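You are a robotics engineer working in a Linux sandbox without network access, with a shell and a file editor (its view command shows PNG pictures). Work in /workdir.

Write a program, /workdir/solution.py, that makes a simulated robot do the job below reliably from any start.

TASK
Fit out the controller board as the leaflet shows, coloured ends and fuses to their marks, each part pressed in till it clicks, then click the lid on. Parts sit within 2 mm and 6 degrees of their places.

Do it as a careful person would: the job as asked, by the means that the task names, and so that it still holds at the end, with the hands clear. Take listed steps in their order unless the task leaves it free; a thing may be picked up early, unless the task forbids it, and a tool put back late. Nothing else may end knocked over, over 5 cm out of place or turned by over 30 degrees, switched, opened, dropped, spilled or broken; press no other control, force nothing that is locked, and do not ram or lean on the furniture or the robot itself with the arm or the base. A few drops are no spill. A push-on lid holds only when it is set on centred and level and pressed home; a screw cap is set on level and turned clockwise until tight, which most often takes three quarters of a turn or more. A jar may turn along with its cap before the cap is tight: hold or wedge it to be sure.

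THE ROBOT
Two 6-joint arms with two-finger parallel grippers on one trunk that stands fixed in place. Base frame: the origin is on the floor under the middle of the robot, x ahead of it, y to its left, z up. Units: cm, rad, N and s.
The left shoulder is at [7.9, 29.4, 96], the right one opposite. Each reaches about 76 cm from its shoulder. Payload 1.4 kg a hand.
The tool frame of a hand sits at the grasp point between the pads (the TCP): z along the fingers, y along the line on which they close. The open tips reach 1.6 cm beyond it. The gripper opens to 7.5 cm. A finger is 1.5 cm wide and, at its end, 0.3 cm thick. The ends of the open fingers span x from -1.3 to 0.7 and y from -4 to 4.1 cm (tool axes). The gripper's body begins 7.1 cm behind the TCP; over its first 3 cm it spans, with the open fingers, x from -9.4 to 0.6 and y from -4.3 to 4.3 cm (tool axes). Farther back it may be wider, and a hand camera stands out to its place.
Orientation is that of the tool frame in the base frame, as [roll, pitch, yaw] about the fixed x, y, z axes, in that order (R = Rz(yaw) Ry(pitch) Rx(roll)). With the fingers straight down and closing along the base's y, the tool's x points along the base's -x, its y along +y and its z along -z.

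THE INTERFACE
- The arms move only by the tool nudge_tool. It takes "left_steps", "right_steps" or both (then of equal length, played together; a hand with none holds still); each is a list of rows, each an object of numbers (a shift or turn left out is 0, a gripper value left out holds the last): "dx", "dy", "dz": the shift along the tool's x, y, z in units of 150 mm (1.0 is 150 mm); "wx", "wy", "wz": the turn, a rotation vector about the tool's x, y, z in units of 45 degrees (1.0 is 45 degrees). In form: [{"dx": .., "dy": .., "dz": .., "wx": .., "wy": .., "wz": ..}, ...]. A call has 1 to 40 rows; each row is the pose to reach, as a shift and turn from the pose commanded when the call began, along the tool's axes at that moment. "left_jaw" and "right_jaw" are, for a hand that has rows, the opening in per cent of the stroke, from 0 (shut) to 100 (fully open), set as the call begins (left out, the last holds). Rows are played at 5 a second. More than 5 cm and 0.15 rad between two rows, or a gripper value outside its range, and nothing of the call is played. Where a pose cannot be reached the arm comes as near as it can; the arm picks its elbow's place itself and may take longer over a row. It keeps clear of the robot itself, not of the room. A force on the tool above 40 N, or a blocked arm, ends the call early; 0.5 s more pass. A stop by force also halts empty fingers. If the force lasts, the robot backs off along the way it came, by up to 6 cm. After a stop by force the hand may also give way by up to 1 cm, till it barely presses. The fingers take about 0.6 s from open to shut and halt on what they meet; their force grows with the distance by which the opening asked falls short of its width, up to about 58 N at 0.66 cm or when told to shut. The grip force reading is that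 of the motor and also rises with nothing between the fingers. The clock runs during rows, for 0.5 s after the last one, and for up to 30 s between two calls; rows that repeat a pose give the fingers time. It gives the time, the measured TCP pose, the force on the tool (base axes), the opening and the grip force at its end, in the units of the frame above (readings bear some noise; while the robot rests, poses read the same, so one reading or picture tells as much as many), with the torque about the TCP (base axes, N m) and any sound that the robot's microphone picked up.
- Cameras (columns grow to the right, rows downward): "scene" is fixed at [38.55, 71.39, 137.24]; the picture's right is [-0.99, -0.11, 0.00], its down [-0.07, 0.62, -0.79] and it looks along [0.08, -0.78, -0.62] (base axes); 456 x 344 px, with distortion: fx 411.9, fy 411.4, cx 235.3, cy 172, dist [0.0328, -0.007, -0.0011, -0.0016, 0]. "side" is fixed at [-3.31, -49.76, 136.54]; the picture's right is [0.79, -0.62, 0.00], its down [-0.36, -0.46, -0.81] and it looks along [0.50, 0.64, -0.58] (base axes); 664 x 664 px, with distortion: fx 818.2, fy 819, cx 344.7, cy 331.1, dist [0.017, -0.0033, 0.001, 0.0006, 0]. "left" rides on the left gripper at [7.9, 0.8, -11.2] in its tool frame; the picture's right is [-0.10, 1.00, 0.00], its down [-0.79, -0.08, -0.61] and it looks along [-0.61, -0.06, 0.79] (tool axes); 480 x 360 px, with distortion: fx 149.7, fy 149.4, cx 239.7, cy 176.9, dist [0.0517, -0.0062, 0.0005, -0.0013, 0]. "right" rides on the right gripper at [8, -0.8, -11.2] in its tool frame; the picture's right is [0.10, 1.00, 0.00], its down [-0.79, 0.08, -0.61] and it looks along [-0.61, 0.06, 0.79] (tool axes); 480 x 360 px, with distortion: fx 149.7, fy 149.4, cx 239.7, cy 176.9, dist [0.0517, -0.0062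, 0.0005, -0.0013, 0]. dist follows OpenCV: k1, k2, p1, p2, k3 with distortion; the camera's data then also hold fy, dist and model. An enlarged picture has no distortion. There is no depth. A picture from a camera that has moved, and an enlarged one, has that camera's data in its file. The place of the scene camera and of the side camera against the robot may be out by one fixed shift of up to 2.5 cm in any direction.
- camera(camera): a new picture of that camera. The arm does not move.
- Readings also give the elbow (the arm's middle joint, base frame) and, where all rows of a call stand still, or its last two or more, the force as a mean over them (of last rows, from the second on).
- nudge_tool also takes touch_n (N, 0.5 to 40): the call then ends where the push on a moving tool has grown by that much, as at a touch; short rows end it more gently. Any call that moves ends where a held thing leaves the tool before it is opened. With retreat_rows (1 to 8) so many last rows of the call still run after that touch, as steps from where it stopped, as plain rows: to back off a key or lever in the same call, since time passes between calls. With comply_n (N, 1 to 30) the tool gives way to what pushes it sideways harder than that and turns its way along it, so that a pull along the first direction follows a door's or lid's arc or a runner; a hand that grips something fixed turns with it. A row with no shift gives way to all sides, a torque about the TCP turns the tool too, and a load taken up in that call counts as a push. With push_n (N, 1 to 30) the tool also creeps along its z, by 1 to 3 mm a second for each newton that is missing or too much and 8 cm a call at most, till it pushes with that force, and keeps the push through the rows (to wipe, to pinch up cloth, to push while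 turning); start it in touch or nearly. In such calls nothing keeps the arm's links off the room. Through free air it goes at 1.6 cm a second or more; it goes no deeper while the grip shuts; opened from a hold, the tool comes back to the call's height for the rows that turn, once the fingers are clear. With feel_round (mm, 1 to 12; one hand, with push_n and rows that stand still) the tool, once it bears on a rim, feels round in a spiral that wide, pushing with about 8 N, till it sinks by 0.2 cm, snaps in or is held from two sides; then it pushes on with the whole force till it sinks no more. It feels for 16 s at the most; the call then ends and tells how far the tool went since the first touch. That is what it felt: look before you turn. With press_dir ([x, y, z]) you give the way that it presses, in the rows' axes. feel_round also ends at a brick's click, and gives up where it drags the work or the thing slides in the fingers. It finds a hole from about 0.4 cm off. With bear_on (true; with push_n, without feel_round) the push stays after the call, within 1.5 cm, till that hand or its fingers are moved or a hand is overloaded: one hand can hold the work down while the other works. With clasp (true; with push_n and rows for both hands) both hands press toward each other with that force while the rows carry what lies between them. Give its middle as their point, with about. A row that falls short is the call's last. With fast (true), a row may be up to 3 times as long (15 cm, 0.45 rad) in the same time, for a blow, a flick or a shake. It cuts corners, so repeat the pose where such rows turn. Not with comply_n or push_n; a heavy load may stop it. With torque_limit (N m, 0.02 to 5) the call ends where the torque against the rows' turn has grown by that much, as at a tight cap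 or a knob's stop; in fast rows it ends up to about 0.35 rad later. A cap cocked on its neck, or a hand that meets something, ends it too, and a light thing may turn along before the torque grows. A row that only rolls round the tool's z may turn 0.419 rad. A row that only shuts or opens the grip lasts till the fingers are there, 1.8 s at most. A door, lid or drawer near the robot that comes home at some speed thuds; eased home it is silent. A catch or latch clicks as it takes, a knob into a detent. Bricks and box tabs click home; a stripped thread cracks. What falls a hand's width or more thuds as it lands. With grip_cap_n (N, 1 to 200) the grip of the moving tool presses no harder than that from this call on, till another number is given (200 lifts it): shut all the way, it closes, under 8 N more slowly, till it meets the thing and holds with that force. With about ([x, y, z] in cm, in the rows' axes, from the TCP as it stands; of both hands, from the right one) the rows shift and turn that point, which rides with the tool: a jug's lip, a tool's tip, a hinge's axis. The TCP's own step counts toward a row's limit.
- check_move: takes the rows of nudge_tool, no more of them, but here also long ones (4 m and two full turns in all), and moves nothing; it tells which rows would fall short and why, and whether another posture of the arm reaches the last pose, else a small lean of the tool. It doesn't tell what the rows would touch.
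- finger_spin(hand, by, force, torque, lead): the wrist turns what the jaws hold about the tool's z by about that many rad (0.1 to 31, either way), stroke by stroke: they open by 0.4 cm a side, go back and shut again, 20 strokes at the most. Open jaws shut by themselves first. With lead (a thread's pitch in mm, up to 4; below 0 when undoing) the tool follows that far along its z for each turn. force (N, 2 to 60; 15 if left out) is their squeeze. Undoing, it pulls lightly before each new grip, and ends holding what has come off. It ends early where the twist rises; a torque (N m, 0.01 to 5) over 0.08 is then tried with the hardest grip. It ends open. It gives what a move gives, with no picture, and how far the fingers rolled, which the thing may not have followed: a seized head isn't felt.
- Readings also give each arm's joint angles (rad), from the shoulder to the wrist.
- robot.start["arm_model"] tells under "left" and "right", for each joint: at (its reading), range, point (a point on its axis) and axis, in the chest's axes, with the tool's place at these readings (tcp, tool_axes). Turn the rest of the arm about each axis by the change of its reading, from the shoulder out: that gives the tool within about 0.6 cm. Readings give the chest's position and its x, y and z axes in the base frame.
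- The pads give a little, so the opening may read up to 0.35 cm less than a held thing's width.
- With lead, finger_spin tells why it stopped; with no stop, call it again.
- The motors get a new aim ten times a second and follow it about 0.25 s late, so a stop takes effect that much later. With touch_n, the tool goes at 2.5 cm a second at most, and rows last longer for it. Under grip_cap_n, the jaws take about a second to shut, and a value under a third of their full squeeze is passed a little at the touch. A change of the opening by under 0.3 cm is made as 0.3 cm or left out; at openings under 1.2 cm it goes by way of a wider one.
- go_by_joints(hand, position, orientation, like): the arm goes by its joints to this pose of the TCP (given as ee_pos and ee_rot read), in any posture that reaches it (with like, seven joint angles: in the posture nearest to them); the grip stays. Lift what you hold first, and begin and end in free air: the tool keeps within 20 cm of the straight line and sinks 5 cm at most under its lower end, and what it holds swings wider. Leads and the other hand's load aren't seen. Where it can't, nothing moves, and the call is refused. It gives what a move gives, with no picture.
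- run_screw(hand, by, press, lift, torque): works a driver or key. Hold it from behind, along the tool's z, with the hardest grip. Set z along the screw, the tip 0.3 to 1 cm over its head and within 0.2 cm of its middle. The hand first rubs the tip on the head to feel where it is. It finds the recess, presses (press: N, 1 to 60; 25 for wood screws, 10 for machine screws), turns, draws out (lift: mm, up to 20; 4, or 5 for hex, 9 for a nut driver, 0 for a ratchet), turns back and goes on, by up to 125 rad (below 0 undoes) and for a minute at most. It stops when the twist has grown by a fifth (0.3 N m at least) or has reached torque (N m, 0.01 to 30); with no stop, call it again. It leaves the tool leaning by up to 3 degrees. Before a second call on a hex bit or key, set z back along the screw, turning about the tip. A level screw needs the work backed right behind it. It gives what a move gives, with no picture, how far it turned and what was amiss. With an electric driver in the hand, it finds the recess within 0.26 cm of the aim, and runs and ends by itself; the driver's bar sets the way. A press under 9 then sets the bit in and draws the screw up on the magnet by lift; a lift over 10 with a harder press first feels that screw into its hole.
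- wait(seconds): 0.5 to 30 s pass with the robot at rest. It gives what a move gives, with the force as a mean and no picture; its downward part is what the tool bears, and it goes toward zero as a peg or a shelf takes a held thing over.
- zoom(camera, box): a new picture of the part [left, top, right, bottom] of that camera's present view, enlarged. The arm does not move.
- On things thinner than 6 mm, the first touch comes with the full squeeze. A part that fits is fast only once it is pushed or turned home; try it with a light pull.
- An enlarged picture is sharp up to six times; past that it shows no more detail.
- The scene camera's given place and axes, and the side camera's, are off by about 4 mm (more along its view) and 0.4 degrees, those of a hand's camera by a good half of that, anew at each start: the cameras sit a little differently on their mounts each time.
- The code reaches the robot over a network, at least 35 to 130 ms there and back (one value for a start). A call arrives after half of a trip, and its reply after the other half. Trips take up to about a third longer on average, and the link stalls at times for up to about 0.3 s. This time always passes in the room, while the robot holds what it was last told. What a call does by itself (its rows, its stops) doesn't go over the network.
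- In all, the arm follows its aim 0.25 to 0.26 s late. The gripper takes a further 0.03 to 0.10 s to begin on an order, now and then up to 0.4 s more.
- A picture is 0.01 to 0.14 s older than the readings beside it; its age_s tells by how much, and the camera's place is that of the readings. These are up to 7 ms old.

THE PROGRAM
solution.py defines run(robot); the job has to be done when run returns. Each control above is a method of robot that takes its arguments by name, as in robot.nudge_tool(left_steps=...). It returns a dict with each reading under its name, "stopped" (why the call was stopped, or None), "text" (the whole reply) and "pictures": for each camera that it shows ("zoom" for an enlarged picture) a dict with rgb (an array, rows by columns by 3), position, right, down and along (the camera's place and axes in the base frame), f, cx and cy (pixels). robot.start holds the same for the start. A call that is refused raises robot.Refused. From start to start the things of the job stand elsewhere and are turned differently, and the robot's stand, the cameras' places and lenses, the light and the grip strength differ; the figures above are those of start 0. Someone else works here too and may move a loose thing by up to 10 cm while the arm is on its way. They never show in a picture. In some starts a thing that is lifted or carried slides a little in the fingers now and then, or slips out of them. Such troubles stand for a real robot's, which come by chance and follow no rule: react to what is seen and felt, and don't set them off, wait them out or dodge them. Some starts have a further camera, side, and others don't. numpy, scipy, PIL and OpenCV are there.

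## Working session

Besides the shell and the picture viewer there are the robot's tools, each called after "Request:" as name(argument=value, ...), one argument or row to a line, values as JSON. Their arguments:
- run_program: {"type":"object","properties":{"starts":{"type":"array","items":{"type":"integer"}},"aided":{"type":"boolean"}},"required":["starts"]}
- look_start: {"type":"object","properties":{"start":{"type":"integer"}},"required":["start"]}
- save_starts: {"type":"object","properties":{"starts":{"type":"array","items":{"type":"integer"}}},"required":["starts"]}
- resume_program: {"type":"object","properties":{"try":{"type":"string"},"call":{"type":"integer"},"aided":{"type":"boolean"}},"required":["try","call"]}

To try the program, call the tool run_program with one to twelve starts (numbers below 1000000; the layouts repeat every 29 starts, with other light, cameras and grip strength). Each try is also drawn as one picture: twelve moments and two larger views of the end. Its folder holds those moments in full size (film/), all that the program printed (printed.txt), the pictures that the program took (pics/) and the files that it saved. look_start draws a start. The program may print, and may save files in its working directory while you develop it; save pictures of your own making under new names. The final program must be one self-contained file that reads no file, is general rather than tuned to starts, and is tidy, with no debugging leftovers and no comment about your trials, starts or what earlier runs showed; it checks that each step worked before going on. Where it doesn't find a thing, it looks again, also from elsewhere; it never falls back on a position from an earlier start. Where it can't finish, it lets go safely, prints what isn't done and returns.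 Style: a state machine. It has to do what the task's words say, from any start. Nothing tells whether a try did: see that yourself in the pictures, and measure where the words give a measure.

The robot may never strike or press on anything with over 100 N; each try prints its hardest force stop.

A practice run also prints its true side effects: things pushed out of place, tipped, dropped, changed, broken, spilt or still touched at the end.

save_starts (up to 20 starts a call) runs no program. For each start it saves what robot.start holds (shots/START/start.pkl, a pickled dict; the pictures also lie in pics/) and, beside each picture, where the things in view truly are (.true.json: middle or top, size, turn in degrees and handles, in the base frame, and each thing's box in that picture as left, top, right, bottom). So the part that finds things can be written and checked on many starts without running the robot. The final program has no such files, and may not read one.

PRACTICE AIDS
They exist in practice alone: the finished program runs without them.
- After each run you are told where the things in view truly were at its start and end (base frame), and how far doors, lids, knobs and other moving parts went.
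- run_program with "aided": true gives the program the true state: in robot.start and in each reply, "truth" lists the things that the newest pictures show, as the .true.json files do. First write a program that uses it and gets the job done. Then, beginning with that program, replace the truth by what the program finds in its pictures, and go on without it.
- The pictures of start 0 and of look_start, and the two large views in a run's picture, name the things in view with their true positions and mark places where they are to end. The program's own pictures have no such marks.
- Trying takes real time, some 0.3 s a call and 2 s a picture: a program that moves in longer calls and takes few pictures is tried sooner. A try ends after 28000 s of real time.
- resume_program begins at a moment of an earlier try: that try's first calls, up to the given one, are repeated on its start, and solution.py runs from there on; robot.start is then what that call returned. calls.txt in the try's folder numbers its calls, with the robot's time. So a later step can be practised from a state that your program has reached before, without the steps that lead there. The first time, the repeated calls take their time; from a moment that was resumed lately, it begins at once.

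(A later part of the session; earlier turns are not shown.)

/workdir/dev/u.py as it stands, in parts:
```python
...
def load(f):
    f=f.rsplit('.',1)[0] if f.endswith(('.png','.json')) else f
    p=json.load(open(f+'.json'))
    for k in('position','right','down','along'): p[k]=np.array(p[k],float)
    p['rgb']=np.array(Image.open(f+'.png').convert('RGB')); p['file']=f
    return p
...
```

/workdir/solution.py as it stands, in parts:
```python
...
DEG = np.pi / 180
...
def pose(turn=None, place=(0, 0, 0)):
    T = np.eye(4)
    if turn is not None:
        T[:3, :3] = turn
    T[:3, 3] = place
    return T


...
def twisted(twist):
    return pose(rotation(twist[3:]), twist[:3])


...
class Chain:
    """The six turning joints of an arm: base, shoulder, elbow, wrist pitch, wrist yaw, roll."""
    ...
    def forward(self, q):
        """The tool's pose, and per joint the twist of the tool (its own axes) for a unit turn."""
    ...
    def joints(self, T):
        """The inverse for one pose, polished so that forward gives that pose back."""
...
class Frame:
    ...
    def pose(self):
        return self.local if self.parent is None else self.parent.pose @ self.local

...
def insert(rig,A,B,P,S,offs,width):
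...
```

```bash
cd /workdir && cat > v/t13.py <<'E'
import sys; sys.path.insert(0,'/workdir')
from solution import *
np.set_printoptions(formatter={'float':lambda x:'%5.2f'%x})
def TT(r,h): return pose(Rotation.from_euler('xyz',r[h+'_ee_rot']).as_matrix(),r[h+'_ee_pos'])
for run,a,b in(('009_start3',58,74),('009_start13',40,54),('009_start12',164,180),('009_start3',128,147)):
    start,log=pickle.load(open(f'runs/{run}/rec.pkl','rb')); h='left'; C=TT(start,h); ch=Chain(start,h); print(run)
    for i,(n,k,r) in enumerate(log):
        if n=='nudge_tool' and h+'_steps' in k:
            row=k[h+'_steps'][-1]; C=C@twisted(np.array([row.get(a,0) for a in('dx','dy','dz','wx','wy','wz')])*np.r_[15,15,15,[np.pi/4]*3]); M=TT(r,h)
            q=ch.joints(M); J=ch.forward(q)[1]; R=M[:3,:3]
            if a<=i<b:
                F=np.array(r.get(h+'_mean force',r[h+'_wrist_force'])); W=np.r_[R.T@F,100*R.T@np.array(r[h+'_torque'])]
                print(i+1,'C',C[:3,3],'M',M[:3,3],'lag',((ch.joints(C)-q)/DEG)[1:4],'tq',(-J.T@W/100)[1:4],'F',F,'q',q[1:4])
E
python3 v/t13.py
```

```text
009_start3
60 C [48.79 17.28 77.60] M [48.80 17.41 77.79] lag [ 0.29  0.03 -0.34] tq [ 0.25 -0.78 -0.65] F [-3.05  1.26  2.10] q [ 0.64  1.88  0.14]
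62 C [48.79 17.28 77.15] M [48.84 17.44 77.49] lag [ 0.46  0.17 -0.64] tq [ 2.12  0.01 -0.59] F [-4.25  1.92  7.15] q [ 0.64  1.88  0.13]
64 C [48.79 17.28 76.85] M [48.81 17.46 77.41] lag [ 0.84  0.14 -0.99] tq [ 4.40  1.77  0.06] F [-3.35  0.88 11.96] q [ 0.65  1.88  0.13]
66 C [48.79 17.28 76.55] M [48.83 17.51 77.31] lag [ 1.10  0.26 -1.41] tq [ 6.59  2.05 -0.32] F [-7.14  1.59 18.83] q [ 0.65  1.88  0.13]
68 C [48.79 17.28 76.25] M [48.77 17.50 77.17] lag [ 1.43  0.14 -1.62] tq [ 7.73  1.99 -0.65] F [-9.81  2.16 22.72] q [ 0.65  1.88  0.12]
70 C [48.77 17.47 77.37] M [48.88 17.50 77.45] lag [ 0.10 -0.07  0.28] tq [ 1.39  1.11  0.45] F [ 0.60 -0.80  2.80] q [ 0.64  1.88  0.12]
72 C [48.77 17.47 77.37] M [48.93 17.48 77.48] lag [ 0.05  0.10  0.15] tq [-0.02 -0.94 -0.63] F [-3.23  1.12  1.29] q [ 0.64  1.88  0.13]
73 C [48.91 17.49 82.79] M [48.77 17.54 82.52] lag [-0.01 -0.73  0.78] tq [-1.14 -0.81 -0.21] F [ 0.00  0.40 -2.70] q [ 0.53  1.83  0.29]
009_start13
42 C [41.67 19.30 78.90] M [41.47 19.25 78.94] lag [ 0.25 -0.10 -0.45] tq [-0.14 -1.32 -0.90] F [-3.80  1.50  1.80] q [ 0.41  2.19  0.08]
44 C [41.24 19.28 78.16] M [41.28 19.33 78.46] lag [ 0.47  0.19 -0.59] tq [ 2.27  1.25  0.18] F [-0.92  0.46  7.22] q [ 0.41  2.21  0.06]
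46 C [41.24 19.28 77.71] M [41.31 19.38 78.28] lag [ 0.90  0.40 -1.28] tq [ 5.80  2.22 -0.13] F [-5.65  1.80 19.94] q [ 0.42  2.21  0.06]
48 C [41.24 19.28 77.41] M [41.24 19.37 78.15] lag [ 1.22  0.54 -1.95] tq [ 7.84  1.97 -0.75] F [-11.14  3.28 28.30] q [ 0.42  2.21  0.06]
50 C [41.23 19.36 78.37] M [41.32 19.31 78.45] lag [ 0.09  0.01  0.15] tq [ 0.19 -0.29 -0.23] F [-1.40  0.40  1.20] q [ 0.42  2.20  0.07]
52 C [41.23 19.36 78.37] M [41.40 19.32 78.45] lag [-0.03  0.20  0.09] tq [-0.07 -0.81 -0.50] F [-2.55  0.68  0.99] q [ 0.42  2.20  0.07]
53 C [41.32 19.35 83.72] M [41.41 19.32 83.55] lag [-0.47  0.18  0.18] tq [-0.83 -0.59 -0.10] F [ 0.50  0.80 -2.50] q [ 0.29  2.13  0.27]
009_start12
166 C [37.87 18.70 77.40] M [37.87 18.82 77.53] lag [ 0.35 -0.19 -0.07] tq [ 0.37 -0.23 -0.36] F [-1.29  0.70  2.03] q [ 0.51  2.03  0.54]
168 C [37.87 18.70 77.10] M [37.86 18.77 77.44] lag [ 0.66 -0.07 -0.47] tq [ 2.66  0.47 -0.80] F [-3.38  1.71 10.22] q [ 0.51  2.04  0.53]
170 C [37.87 18.70 76.80] M [37.83 18.80 77.37] lag [ 0.98  0.11 -1.12] tq [ 5.38  2.36 -0.58] F [-2.51  1.18 18.30] q [ 0.52  2.03  0.53]
172 C [37.87 18.70 76.50] M [37.79 18.86 77.31] lag [ 1.37  0.18 -1.70] tq [ 8.02  4.11 -0.42] F [-1.93  0.73 26.29] q [ 0.52  2.04  0.53]
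174 C [37.87 18.70 76.20] M [37.62 18.83 77.02] lag [ 1.32  0.29 -2.16] tq [ 8.45  4.05 -0.65] F [-2.81  0.79 28.20] q [ 0.53  2.04  0.53]
176 C [37.65 18.98 77.20] M [37.89 18.91 77.47] lag [ 0.53 -0.08  0.32] tq [ 2.91  1.41 -0.17] F [-1.40 -0.50  9.50] q [ 0.51  2.03  0.54]
178 C [37.65 18.98 77.20] M [37.86 18.88 77.54] lag [ 0.55  0.10 -0.02] tq [ 0.01 -0.29 -0.25] F [-0.94  0.14  0.61] q [ 0.51  2.03  0.54]
179 C [37.81 18.90 82.82] M [37.80 18.90 82.55] lag [-0.24 -0.37  0.66] tq [-0.45  0.18  0.43] F [ 1.50 -0.80 -2.20] q [ 0.40  1.97  0.72]
009_start3
129 C [49.42 11.74 78.52] M [49.61 11.60 78.73] lag [ 0.07  0.25  0.22] tq [-0.25 -1.90 -1.70] F [-6.92  1.86  2.21] q [ 0.88  1.34  0.77]
131 C [49.42 11.74 78.07] M [49.55 11.63 78.68] lag [ 0.62  0.22 -0.30] tq [ 3.50  2.11  0.32] F [ 0.79  0.07  7.45] q [ 0.88  1.35  0.77]
133 C [49.42 11.74 77.77] M [49.57 11.64 78.59] lag [ 0.80  0.41 -0.68] tq [ 6.06  4.03  0.95] F [ 2.90  0.39 12.18] q [ 0.88  1.35  0.77]
135 C [49.42 11.74 77.47] M [49.53 11.65 78.50] lag [ 1.07  0.39 -0.97] tq [ 7.78  4.55  0.65] F [ 1.40  1.54 16.58] q [ 0.88  1.35  0.76]
137 C [49.42 11.74 77.17] M [49.54 11.62 78.45] lag [ 1.20  0.78 -1.59] tq [ 7.55  2.56 -1.13] F [-5.88  3.52 18.98] q [ 0.88  1.35  0.77]
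139 C [49.42 11.74 76.87] M [49.49 11.62 78.36] lag [ 1.50  0.72 -1.85] tq [ 9.62  4.46 -0.33] F [-2.54  3.48 22.41] q [ 0.88  1.35  0.76]
141 C [49.42 11.74 76.57] M [49.48 11.68 78.27] lag [ 1.77  0.74 -2.17] tq [10.70  4.97 -0.34] F [-2.82  3.94 24.89] q [ 0.88  1.35  0.76]
143 C [49.51 11.56 78.45] M [49.57 11.62 78.66] lag [ 0.54 -0.55  0.46] tq [ 0.10 -0.82 -0.80] F [-3.30  1.70  1.50] q [ 0.88  1.35  0.77]
145 C [49.51 11.56 78.45] M [49.65 11.61 78.72] lag [ 0.35 -0.04  0.07] tq [-0.65 -1.98 -1.57] F [-6.39  1.85  1.08] q [ 0.88  1.34  0.78]
146 C [49.58 11.63 84.08] M [49.68 11.66 83.81] lag [-0.64  0.51 -0.15] tq [-1.31 -0.76 -0.02] F [-0.20 -0.10 -3.00] q [ 0.82  1.25  0.94]
```

```bash
cd /workdir && ls -la . src dev v runs && cat mk.sh && wc -l src/*.py dev/*.py && cat src/a_geom.py src/b_shapes0.py
```

```text
.:
total 84
drwxr-xr-x  9 agent agent  4096 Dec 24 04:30 .
drwxr-xr-x 22 root  root   4096 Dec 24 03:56 ..
drwxr-xr-x  2 agent agent  4096 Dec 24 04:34 dev
-rwxr-xr-x  1 agent agent   199 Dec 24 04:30 mk.sh
drwxr-xr-x  2 agent agent  4096 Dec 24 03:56 pics
drwxr-xr-x 13 agent agent  4096 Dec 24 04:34 runs
drwxr-xr-x 31 agent agent  4096 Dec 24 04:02 shots
-rw-r--r--  1 agent agent 41217 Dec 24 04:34 solution.py
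drwxr-xr-x  2 agent agent  4096 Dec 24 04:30 src
drwxr-xr-x  3 agent agent  4096 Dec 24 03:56 start0
drwxr-xr-x  2 agent agent  4096 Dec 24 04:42 v

dev:
total 812
drwxr-xr-x 2 agent agent   4096 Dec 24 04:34 .
drwxr-xr-x 9 agent agent   4096 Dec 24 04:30 ..
-rw-r--r-- 1 agent agent 730911 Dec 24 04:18 armdata.pkl
-rw-r--r-- 1 agent agent   1734 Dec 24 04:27 ba.py
-rw-r--r-- 1 agent agent   3478 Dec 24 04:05 base.py
-rw-r--r-- 1 agent agent   1314 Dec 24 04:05 e1.py
-rw-r--r-- 1 agent agent   1836 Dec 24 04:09 e2.py
-rw-r--r-- 1 agent agent    726 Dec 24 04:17 e3.py
-rw-r--r-- 1 agent agent    750 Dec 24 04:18 e4.py
-rw-r--r-- 1 agent agent   1115 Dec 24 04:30 e5.py
-rw-r--r-- 1 agent agent   2105 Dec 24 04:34 e6.py
-rw-r--r-- 1 agent agent  32252 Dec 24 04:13 fits_board.pkl
-rw-r--r-- 1 agent agent   3562 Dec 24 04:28 par.json
-rw-r--r-- 1 agent agent   5847 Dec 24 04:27 pm.py
-rw-r--r-- 1 agent agent    930 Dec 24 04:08 u.py
-rw-r--r-- 1 agent agent   4233 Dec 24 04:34 x0.py

runs:
total 52
drwxr-xr-x 13 agent agent 4096 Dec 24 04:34 .
drwxr-xr-x  9 agent agent 4096 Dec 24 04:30 ..
drwxr-xr-x  4 agent agent 4096 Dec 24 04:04 003_start2
drwxr-xr-x  4 agent agent 4096 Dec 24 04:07 004_start12
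drwxr-xr-x  4 agent agent 4096 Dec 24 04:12 005_start26
drwxr-xr-x  4 agent agent 4096 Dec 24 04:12 005_start3
drwxr-xr-x  4 agent agent 4096 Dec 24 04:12 005_start6
drwxr-xr-x  4 agent agent 4096 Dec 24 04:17 006_start26
drwxr-xr-x  4 agent agent 4096 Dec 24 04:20 007_start26
drwxr-xr-x  4 agent agent 4096 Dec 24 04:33 008_start12
drwxr-xr-x  4 agent agent 4096 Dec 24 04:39 009_start12
drwxr-xr-x  4 agent agent 4096 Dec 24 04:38 009_start13
drwxr-xr-x  4 agent agent 4096 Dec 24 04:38 009_start3

src:
total 52
drwxr-xr-x 2 agent agent  4096 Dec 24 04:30 .
drwxr-xr-x 9 agent agent  4096 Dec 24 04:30 ..
-rw-r--r-- 1 agent agent  2132 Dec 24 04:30 a_geom.py
-rw-r--r-- 1 agent agent  3339 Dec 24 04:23 b_shapes0.py
-rw-r--r-- 1 agent agent  4049 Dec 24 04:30 b_shapes1.py
-rw-r--r-- 1 agent agent 10627 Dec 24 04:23 c_vision.py
-rw-r--r-- 1 agent agent  4325 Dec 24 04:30 d_kin.py
-rw-r--r-- 1 agent agent  2994 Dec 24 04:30 e_belief.py
-rw-r--r-- 1 agent agent  7413 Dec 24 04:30 f_arm.py

v:
total 13144
drwxr-xr-x 2 agent agent    4096 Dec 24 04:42 .
drwxr-xr-x 9 agent agent    4096 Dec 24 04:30 ..
-rw-r--r-- 1 agent agent  643175 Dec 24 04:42 a.png
-rw-r--r-- 1 agent agent 2292260 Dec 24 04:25 b.png
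-rw-r--r-- 1 agent agent 2063773 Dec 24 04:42 c.png
-rw-r--r-- 1 agent agent  852269 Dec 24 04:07 d.png
-rw-r--r-- 1 agent agent     881 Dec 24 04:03 ls.py
-rw-r--r-- 1 agent agent 2972904 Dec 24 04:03 m_scene.png
-rw-r--r-- 1 agent agent 4547879 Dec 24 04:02 m_side.png
-rw-r--r-- 1 agent agent     525 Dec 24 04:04 mont.py
-rw-r--r-- 1 agent agent     196 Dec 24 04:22 setp.py
-rw-r--r-- 1 agent agent     660 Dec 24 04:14 t.py
-rw-r--r-- 1 agent agent    2541 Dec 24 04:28 t10.py
-rw-r--r-- 1 agent agent    1080 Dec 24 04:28 t11.py
-rw-r--r-- 1 agent agent    1339 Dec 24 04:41 t12.py
-rw-r--r-- 1 agent agent    1007 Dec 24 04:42 t13.py
-rw-r--r-- 1 agent agent    1410 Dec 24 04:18 t2.py
-rw-r--r-- 1 agent agent    1892 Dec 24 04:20 t3.py
-rw-r--r-- 1 agent agent    1051 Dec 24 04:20 t4.py
-rw-r--r-- 1 agent agent     405 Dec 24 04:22 t5.py
-rw-r--r-- 1 agent agent    1053 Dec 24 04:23 t6.py
-rw-r--r-- 1 agent agent     858 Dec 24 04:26 t7.py
-rw-r--r-- 1 agent agent     711 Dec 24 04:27 t8.py
-rw-r--r-- 1 agent agent    1074 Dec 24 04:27 t9.py
#!/bin/bash
cd /workdir; cat src/a_geom.py src/b_shapes0.py src/b_shapes1.py src/c_vision.py src/d_kin.py src/e_belief.py src/f_arm.py dev/x0.py dev/$1.py > solution.py; python3 -c "import solution"
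   93 src/a_geom.py
   63 src/b_shapes0.py
   82 src/b_shapes1.py
  202 src/c_vision.py
   80 src/d_kin.py
   80 src/e_belief.py
  153 src/f_arm.py
   23 dev/ba.py
   69 dev/base.py
   26 dev/e1.py
   35 dev/e2.py
   14 dev/e3.py
   11 dev/e4.py
   21 dev/e5.py
   34 dev/e6.py
   78 dev/pm.py
   19 dev/u.py
   63 dev/x0.py
 1146 total
"""Fit out the controller board: drivers, fuses, terminal blocks, relay, radio, then the lid.

Lengths are in cm and angles in rad.  A pose is a 4 x 4 matrix; a twist is a shift
followed by a rotation vector.
"""
import itertools

import cv2
import numpy as np
from scipy.spatial.transform import Rotation

DEG = np.pi / 180
inv = np.linalg.inv
norm = np.linalg.norm


# ----------------------------------------------------------------------------- geometry

def rotation(vector):
    return cv2.Rodrigues(np.array(vector, float))[0]


def rotation_vector(matrix):
    return Rotation.from_matrix(matrix[:3, :3]).as_rotvec()


def pose(turn=None, place=(0, 0, 0)):
    T = np.eye(4)
    if turn is not None:
        T[:3, :3] = turn
    T[:3, 3] = place
    return T


def shift(x=0.0, y=0.0, z=0.0):
    return pose(None, (x, y, z))


def spin(x=0.0, y=0.0, z=0.0):
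    return pose(rotation((x, y, z)))


def twisted(twist):
    return pose(rotation(twist[3:]), twist[:3])


def twist_of(T):
    return np.r_[T[:3, 3], rotation_vector(T)]


def adjoint(T):
    """Takes a twist in the axes of pose T to the axes that T is given in."""
    A = np.zeros((6, 6))
    A[:3, :3] = A[3:, 3:] = T[:3, :3]
    A[:3, 3:] = np.cross(T[:3, 3], T[:3, :3].T).T
    return A


def apply(T, points):
    return np.asarray(points, float) @ T[:3, :3].T + T[:3, 3]


def yaw_of(T):
    return np.arctan2(T[1, 0] - T[0, 1], T[0, 0] + T[1, 1])


def tilt_of(T):
    return np.arccos(np.clip(T[2, 2], -1, 1))


def wrap(angle):
    return (angle + np.pi) % (2 * np.pi) - np.pi


def flat_pose(x, y, z, yaw):
    return pose(rotation((0, 0, yaw)), (x, y, z))


def between(A, B, part):
    """The pose that part of the straight way from A to B."""
    turn = rotation(part * rotation_vector(B[:3, :3] @ A[:3, :3].T))
    return pose(turn @ A[:3, :3], A[:3, 3] + part * (B[:3, 3] - A[:3, 3]))


def doubt(place, turn_deg):
    """Covariance of a twist from its standard deviations."""
    return np.diag(np.r_[np.broadcast_to(place, 3), np.broadcast_to(turn_deg, 3) * DEG] ** 2.0)


def weights(place, turn_deg):
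    return inv(doubt(place, turn_deg))


# ----------------------------------------------------------------------------- shapes

PAINTS = {
    "unknown": (128, 128, 128), "black": (30, 28, 27), "finger": (36, 33, 30), "grey": (85, 83, 82),
    "white": (205, 195, 180), "metal": (140, 130, 120), "red": (160, 35, 35), "blue": (40, 80, 160),
    "fins": (22, 32, 105), "yellow": (185, 150, 45), "gold": (170, 140, 65), "pins": (115, 65, 35),
    "laminate": (35, 68, 38), "green": (45, 115, 58), "purple": (52, 38, 70), "pink": (180, 125, 130),
    "lid": (35, 80, 150), "wood": (185, 150, 95),
}
PAINT_NAMES = list(PAINTS)
UNKNOWN = PAINT_NAMES.index("unknown")
DARK = [PAINT_NAMES.index("black"), PAINT_NAMES.index("finger")]

CORNER_SIGNS = np.array(list(itertools.product((-1, 1), repeat=3)))
FACE_CORNERS = np.array([np.flatnonzero(CORNER_SIGNS[:, axis] == sign) for axis in range(3) for sign in (-1, 1)])
EDGE_CORNERS = np.array([(a, b) for a in range(8) for b in range(a) if bin(a ^ b).count("1") == 1])
EDGE_FACES = np.array([[f for f in range(6) if set(edge) <= set(FACE_CORNERS[f])] for edge in EDGE_CORNERS])


def block(paint, x, y, width, depth, foot, top, edges="outline", bevel=0.0):
    """An upright box.  edges tells which of them are followed: "all", "outline" or "none"."""
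    size = np.array([width, depth, top - foot])
    return paint, (x, y, (foot + top) / 2) + CORNER_SIGNS * size / 2, edges, bevel


def mark(paint, x, y, width, depth, level):
    """A printed rectangle."""
    return block(paint, x, y, width, depth, level - 0.05, level + 0.002)


def walls(paint, x, y, width, depth, thick, foot, top, edges="outline"):
    return ([block(paint, x + s * (width - thick) / 2, y, thick, depth, foot, top, edges) for s in (-1, 1)]
            + [block(paint, x, y + s * (depth - thick) / 2, width - 2 * thick, thick, foot, top, edges) for s in (-1, 1)])


class Shape:
    """A rigid thing made of six-sided solids."""

    def __init__(self, solids, spacing=5.0):
        self.spacing = spacing
        self.paints = np.array([PAINT_NAMES.index(s[0]) for s in solids])
        self.corners = np.array([s[1] for s in solids], float)
        self.tracked = np.array([[s[2] != "none"] for s in solids])
        self.creased = np.array([s[2] == "all" for s in solids])
        self.bevels = np.array([s[3] for s in solids])
        faces = self.corners[:, FACE_CORNERS]
        normals = np.cross(faces[:, :, 3] - faces[:, :, 0], faces[:, :, 2] - faces[:, :, 1])
        outward = faces.mean(2) - self.corners.mean(1)[:, None]
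        self.normals = normals * (np.sign((normals * outward).sum(-1)) / norm(normals, axis=-1))[..., None]
        self.offsets = (self.normals * faces.mean(2)).sum(-1)
        self.low, self.high = self.corners.min((0, 1)), self.corners.max((0, 1))

    def edge_points(self, solid, edge, part, eye=None):
        """Points along edges; given an eye, drawn in to where it sees the outline of a bevel."""
        ends = self.corners[solid[:, None], EDGE_CORNERS[edge]]
        points = ends[:, 0] + part[:, None] * (ends[:, 1] - ends[:, 0])
        if eye is None:
            return points
        normals = self.normals[solid[:, None], EDGE_FACES[edge]]
        squarest = abs((normals * (points - eye)[:, None]).sum(-1)).argmax(1)
        return points - self.bevels[solid, None] * normals[np.arange(len(solid)), squarest]
```

```bash
cd /workdir && cat src/b_shapes1.py src/c_vision.py
```

```text
# Every thing's origin is under its middle.  Its front (red end, screws, gold end) is -y.
CARD = 0.9
DRIVER_SOCKETS = [(3.2 * i, 3.8) for i in range(-2, 3)]
FUSE_SOCKETS = {"red": (-6.4, -0.2), "blue": (-2.8, -0.2)}
TERMINAL_SOCKETS = [(-6.4, -4.0), (-2.8, -4.0)]
RELAY_SOCKET = (1.4, -2.2)
RADIO_SOCKET = (6.0, -2.0)


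def board_shape():
    solids = [block("grey", 0, 0, 19.8, 13.8, 0, 0.7, bevel=0.05), *walls("grey", 0, 0, 18.9, 12.9, 0.35, 0.6, 1.55),
              block("laminate", 0, 0, 18.7, 12.7, 0.1, CARD, "none")]
    for x, y in DRIVER_SOCKETS:
        solids += [mark("red", x, 2.0, 2.2, 0.81, CARD), block("metal", x, y, 0.55, 0.55, CARD, 1.5, "none"),
                   block("metal", x, 5.55, 1.19, 0.5, CARD, 1.48, "none"), block("white", x, 5.55, 1.2, 0.51, 1.48, 1.49)]
        solids += [block("black", x + s * 0.635, y, 0.43, 2.27, CARD, 1.68) for s in (-1, 1)]
    for paint, (x, y) in FUSE_SOCKETS.items():
        solids += [mark(paint, x, -0.39, 3.01, 2.19, CARD), block("black", x, y, 2.14, 0.77, CARD, 1.7)]
    for x, y in TERMINAL_SOCKETS:
        solids += walls("green", x, y, 2.33, 1.15, 0.12, 0.8, 1.88)
    x, y = RADIO_SOCKET
    solids += [mark("yellow", x, -4.8, 2.6, 0.81, CARD), block("black", x, y, 1.2, 1.2, CARD, 1.02),
               block("black", *RELAY_SOCKET, 1.61, 1.93, CARD, 1.68)]
    solids += [block("black", x + s * 1.14, y, 0.43, 3.32, CARD, 1.66) for s in (-1, 1)]
    return Shape(solids, 7)


def pin_rows(half_gap, count):
    solids = []
    for x in (-half_gap, half_gap):
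        solids.append(block("black", x, 0, 0.23, count * 0.254 + 0.015, 0.6, 0.86))
        solids += [block("pins", x, (i - (count - 1) / 2) * 0.254, 0.064, 0.064, 0, 0.6, "none") for i in range(count)]
    return solids


def driver_shape():
    solids = [block("black", 0, 0, 1.51, 2.05, 0.86, 1.02), block("red", 0, -0.762, 1.08, 0.48, 1.02, 1.39),
              block("fins", 0, 0.3, 1.07, 1.39, 1.02, 1.3)]
    solids += [block("fins", 0.24 * i, 0.3, 0.113, 1.395, 1.02, 2.4) for i in range(-2, 3)]
    return Shape(solids + pin_rows(0.635, 8), 4)


def fuse_shape(paint):
    return Shape([block(paint, 0, 0, 1.9, 0.515, 1.77, 1.9), block(paint, 0, 0, 1.83, 0.385, 0.72, 1.77),
                  *(block("metal", x, 0, 0.52, 0.08, 0, 0.72, "none") for x in (-0.47, 0.47))], 4)


def terminal_shape():
    solids = [block("green", 0, -0.11, 2.08, 1.4, 0.82, 2.03, bevel=0.065), block("green", 0, 0, 1.9, 0.71, 0, 0.82, bevel=0.02),
              block("green", 0, -0.28, 0.28, 0.56, 0, 0.82)]
    return Shape(solids + [mark("black", (i - 1.5) * 0.508, 0.087, 0.35, 0.434, 2.03) for i in range(4)], 4)


def relay_shape():
    blades = [block("metal", x, y, 0.08, 0.5, 0, 0.6, "none") for x in (-0.6, 0.6) for y in (-0.5, 0.5)]
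    return Shape([block("yellow", 0, 0, 1.8, 2.3, 0.6, 2.8, bevel=0.1), *blades], 4)


def radio_shape():
    solids = [block("purple", 0, -0.1, 2.6, 3.99, 0.83, 1.01), mark("gold", 0, -1.555, 2.23, 0.92, 1.01),
              block("metal", 0, 0.4, 1.74, 2.35, 1.01, 1.8, "all")]
    return Shape(solids + pin_rows(1.143, 12), 4)


def lid_shape():
    vents = [mark("black", s * (4.5 + 0.8 * i), 0, 0.3, 8.0, 4.2) for s in (-1, 1) for i in range(6)]
    return Shape([block("lid", 0, 0, 19.7, 13.65, 0, 4.2, "all"), block("black", 0, 0, 5.0, 5.0, 4.2, 6.2, bevel=0.25), *vents], 7)


def finger_shape(opening):
    """Both fingers in the tool's axes, from their sections: z, rear x, front x, inner and outer y."""
    sections = [(1.48, -0.28, 0.45, 0.0, 0.36), (1.08, -0.8, 0.68, 0.0, 0.385), (-1.32, -2.47, 0.8, 0.0, 0.75),
                (-2.6, -3.98, 0.94, 0.16, 1.16), (-7.1, -9.0, 1.3, 0.3, 2.8)]
    solids = []
    for sign in (-1, 1):
        for near, far in zip(sections, sections[1:]):
            corners = [(cut[1 + i], sign * (opening / 2 + cut[3 + j]), cut[0])
                       for i in (0, 1) for j in (0, 1) for cut in (far, near)]
            solids.append(("finger", corners, "outline" if far[0] > -3 else "none", 0.0))
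    return Shape(solids, 5)


# ----------------------------------------------------------------------------- vision

def tone(rgb):
    """Two hue coordinates that shade hardly changes, and the brightness, all logarithmic."""
    c = np.log(np.asarray(rgb, np.float32) + 14)
    r, g, b = c[..., 0], c[..., 1], c[..., 2]
    return np.stack([(r - g) * 0.707, (2 * b - r - g) * 0.408, c.max(-1)], -1)


PAINT_TONES = tone([PAINTS[name] for name in PAINT_NAMES])


def likeness(seen, paint):
    """How well tones suit a paint (index), 0 to 1, allowing for glare and shade."""
    want = PAINT_TONES[paint]
    hue = want[..., :2]
    strength = (hue ** 2).sum(-1)
    gain = np.clip((seen[..., :2] * hue).sum(-1) / (strength + 1e-4), 0.6, 1.7)
    off = ((seen[..., :2] - gain[..., None] * hue) ** 2).sum(-1) / (0.13 ** 2 + 0.02 * strength)
    light = seen[..., 2] - want[..., 2]
    off = off + ((light - np.clip(light, -0.9, 0.55)) / 0.3) ** 2
    return np.exp(-0.5 * off)


class View:
    """An undistorted picture.  Its pose is the best belief of where the camera stood."""

    def __init__(self, picture, camera_pose=None):
        self.rgb = picture["rgb"].astype(np.float32)
        self.f, self.centre = picture["f"], np.array([picture["cx"], picture["cy"]])
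        self.size = np.array(self.rgb.shape[1::-1])
        if "dist" in picture:
            lens = np.array([[self.f, 0, self.centre[0]], [0, picture["fy"], self.centre[1]], [0, 0, 1]])
            ideal = lens.copy()
            ideal[1, 1] = self.f
            self.rgb = cv2.undistort(self.rgb, lens, np.array(picture["dist"], float), None, ideal)
        self.pose = picture_pose(picture) if camera_pose is None else camera_pose

    def project(self, points):
        """Pixels of points given in the camera's axes."""
        return points[..., :2] / np.maximum(points[..., 2:], 0.05) * self.f + self.centre

    def sample(self, pixels):
        flat = pixels.reshape(len(pixels), -1, 2).astype(np.float32)
        out = cv2.remap(self.rgb, flat, None, cv2.INTER_LINEAR, borderMode=cv2.BORDER_REPLICATE)
        return out.reshape(*pixels.shape[:-1], 3)

    def inside(self, pixels, margin=0):
        return ((pixels >= margin) & (pixels <= self.size - 1 - margin)).all(-1)


def picture_pose(picture):
    u, _, vt = np.linalg.svd(np.c_[picture["right"], picture["down"], picture["along"]])
    return pose(u @ vt, picture["position"])


def cast(view, bodies, pixels):
    """What the pixels see of bodies, (shape, pose in the camera's axes): body, face and paint."""
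    rays = np.c_[(pixels - view.centre) / view.f, np.ones(len(pixels))]
    nearest = np.zeros(len(pixels))
    body, face = np.full((2, len(pixels)), -1)
    paint = np.full(len(pixels), UNKNOWN)
    u, v = pixels.T
    for number, (shape, T) in enumerate(bodies):
        corners = apply(T, shape.corners)
        outline = view.project(corners)
        low, high = outline.min(1), outline.max(1)
        normals = shape.normals @ T[:3, :3].T
        offsets = shape.offsets + normals @ T[:3, 3]
        shown = (high > pixels.min(0)).all(1) & (low < pixels.max(0)).all(1)
        shown &= (corners[..., 2].max(1) > 0) & (offsets < 0).any(1)
        for s in np.flatnonzero(shown):
            at = np.flatnonzero((u >= low[s, 0]) & (u <= high[s, 0]) & (v >= low[s, 1]) & (v <= high[s, 1]))
            if not len(at):
                continue
            closeness = rays[at] @ (normals[s] / (offsets[s, :, None] + 1e-12)).T
            front = np.flatnonzero(offsets[s] < 0)
            enter = closeness[:, front].min(1)
            hit = (enter >= closeness[:, offsets[s] >= 0].max(1, initial=0)) & (enter > nearest[at])
            at, side = at[hit], front[closeness[hit][:, front].argmin(1)]
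            nearest[at], body[at], face[at], paint[at] = enter[hit], number, 6 * s + side, shape.paints[s]
    return body, face, paint


class Edges:
    """Points on those edges of a shape that a view should show."""

    def __init__(self, view, shape, T, others=(), spacing=5.0):
        corners = apply(T, shape.corners)
        facing = shape.offsets + (shape.normals @ T[:3, :3].T) @ T[:3, 3] < 0
        ends = corners[:, EDGE_CORNERS]
        pixels = view.project(ends)
        length = norm(pixels[:, :, 1] - pixels[:, :, 0], axis=-1)
        usable = facing[:, EDGE_FACES].any(-1) & shape.tracked & (ends[..., 2].min(-1) > 1) & (length > 5)
        solid, edge = np.nonzero(usable)
        counts = np.clip(length[usable] / spacing, 1, 40).astype(int)
        part = np.concatenate([(np.arange(n) + 0.7) / (n + 0.4) for n in counts] + [[]])
        solid, edge = np.repeat(solid, counts), np.repeat(edge, counts)
        along = (pixels[solid, edge, 1] - pixels[solid, edge, 0]) / length[solid, edge, None]
        across = along[:, ::-1] * (1, -1)
        points = shape.edge_points(solid, edge, part)
        at = view.project(apply(T, points))
        keep = np.flatnonzero(view.inside(at, 4))
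        paint = np.zeros((0, 4), int)
        if len(keep):
            probes = at[keep, None] + across[keep, None] * np.array([-2.4, -0.4, 0.4, 2.4])[:, None]
            body, face, paint = (a.reshape(-1, 4) for a in cast(view, [(shape, T), *others], probes.reshape(-1, 2)))
            look = paint * 6 + face % 6
            own = ((body == 0) & (face // 6 == solid[keep, None]))[:, 1:3].any(1)
            good = own & (paint[:, 0] == paint[:, 1]) & (paint[:, 2] == paint[:, 3])
            crease = (look[:, 0] == look[:, 1]) & (look[:, 2] == look[:, 3]) & (look[:, 1] != look[:, 2])
            good &= (paint[:, 1] != paint[:, 2]) | (crease & shape.creased[solid[keep]])
            good &= ~np.isin(paint, DARK).all(1)
            keep, paint = keep[good], paint[good]
        self.solid, self.edge, self.part = solid[keep], edge[keep], part[keep]
        self.points = shape.edge_points(self.solid, self.edge, self.part, inv(T)[:3, 3])
        self.at, self.along, self.across = view.project(apply(T, self.points)), along[keep], across[keep]
        self.paints = paint[:, 1:3]

    def search(self, view, reach):
        """Colour steps within reach (px) across each point: their offsets and how well they suit."""
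        steps = np.arange(-reach - 4, reach + 5)
        grid = (self.at[:, None, None] + self.across[:, None, None] * steps[:, None, None]
                + self.along[:, None, None] * np.array([-1.5, -0.5, 0.5, 1.5])[:, None])
        strip = view.sample(grid).mean(2)
        strip = (strip[:, :-2] + 2 * strip[:, 1:-1] + strip[:, 2:]) / 4
        slope = norm(strip[:, 3:-1] - strip[:, 1:-3], axis=-1)
        before, here, after = slope[:, :-2], slope[:, 1:-1], slope[:, 2:]
        peak = (here > before) & (here >= after)
        offsets = steps[4:-4] + np.where(peak, 0.5 * (before - after) / (before - 2 * here + after - 1e-6), 0)
        one, two = tone(strip[:, 1:-5]), tone(strip[:, 5:-1])
        first, second = self.paints[:, :1], self.paints[:, 1:]
        suits = (np.where(first == UNKNOWN, 1 - 0.9 * likeness(one, second), likeness(one, first))
                 * np.where(second == UNKNOWN, 1 - 0.9 * likeness(two, first), likeness(two, second)))
        change = (two - one) * (1, 1, 0.6)
        contrast = norm(change, axis=-1) + 1e-6
        wanted = (PAINT_TONES[second] - PAINT_TONES[first]) * (1, 1, 0.6)
        sense = (change * wanted).sum(-1) / (contrast * (norm(wanted, axis=-1) + 1e-6))
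        known = (first != second) & (first != UNKNOWN) & (second != UNKNOWN)
        suits = np.where(known, np.clip(sense, 0, 1) ** 2 * (0.15 + 0.85 * np.sqrt(suits)), 0.7 * suits)
        return offsets, peak * suits * contrast ** 2 / (contrast ** 2 + 0.15 ** 2) * here ** 2 / (here ** 2 + 6.0 ** 2)

    def offsets_at(self, view, T):
        """How far across its edge each point has moved at pose T, and the rates of that per twist."""
        seen = apply(T, self.points)
        moved = ((view.project(seen) - self.at) * self.across).sum(1)
        rate = np.c_[self.across, -(self.across * seen[:, :2]).sum(1) / seen[:, 2]] * view.f / seen[:, 2:]
        rate = rate @ T[:3, :3]
        return moved, np.c_[rate, np.cross(self.points, rate)]


class Fit:
    """A shape's pose in a camera's axes, its information matrix, and the share of edges found."""

    def __init__(self, T, information=np.zeros((6, 6)), share=0.0, count=0):
        self.T, self.information, self.share, self.count = T, information, share, count


def slide(view, shape, T, others, reach, spacing):
    """Move a shape across the picture, by up to reach (px), to where most of its edges show."""
    edges = Edges(view, shape, T, others, spacing)
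    if len(edges.at) < 8:
        return T
    blur = 1.0 + reach / 25
    span = int(reach * 1.42) + 2
    merit = cv2.GaussianBlur(edges.search(view, span)[1].astype(np.float32), (0, 1), blur)
    line = np.arange(-reach, reach + 0.1, blur)
    moves = np.stack(np.meshgrid(line, line), -1).reshape(-1, 2)
    total = np.take_along_axis(merit, np.rint(edges.across @ moves.T).astype(int) + span, 1).sum(0)
    best = moves[np.argmax(total * (1 - 0.1 * (moves ** 2).sum(1) / reach ** 2))]
    depth = np.median(apply(T, edges.points)[:, 2])
    return shift(*(best * depth / view.f)) @ T


def fit(view, shape, guess, prior, others=(), reach=0.0, bands=(7.0, 3.0, 1.2), start=None):
    """Fit a shape to a view from a guess that has the information matrix prior.

    It is first sought within reach (cm); its edges are then drawn to the picture's within
    ever narrower bands (px).  others are bodies that hide it or lie behind it.
    """
    T = guess if start is None else start
    if reach:
        T = slide(view, shape, T, others, min(reach * view.f / norm(T[:3, 3]), 110), 1.5 * shape.spacing)
    for band in bands:
        edges = Edges(view, shape, T, others, shape.spacing)
        if len(edges.at) < 8:
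            return Fit(guess)
        offsets, merit = edges.search(view, int(2.5 * band) + 1)
        for width in band * np.array([1, 1, 0.8, 0.65, 0.5, 0.5]):
            moved, rates = edges.offsets_at(view, T)
            gaps = offsets - moved[:, None]
            pull = merit * np.exp(-0.5 * (gaps / width) ** 2)
            total = pull.sum(1)
            gap = (pull * gaps).sum(1) / (total + 1e-9)
            trust = total / (total + 0.15) / (width ** 2 + 0.5)
            information = rates.T @ (rates * trust[:, None])
            step = np.linalg.solve(information + prior, rates.T @ (trust * gap) - prior @ twist_of(inv(guess) @ T))
            T = T @ twisted(step)
    found = (merit * (abs(gaps) < 1.3)).max(1) > 0.12
    return Fit(T, information, found.mean(), found.sum())
```

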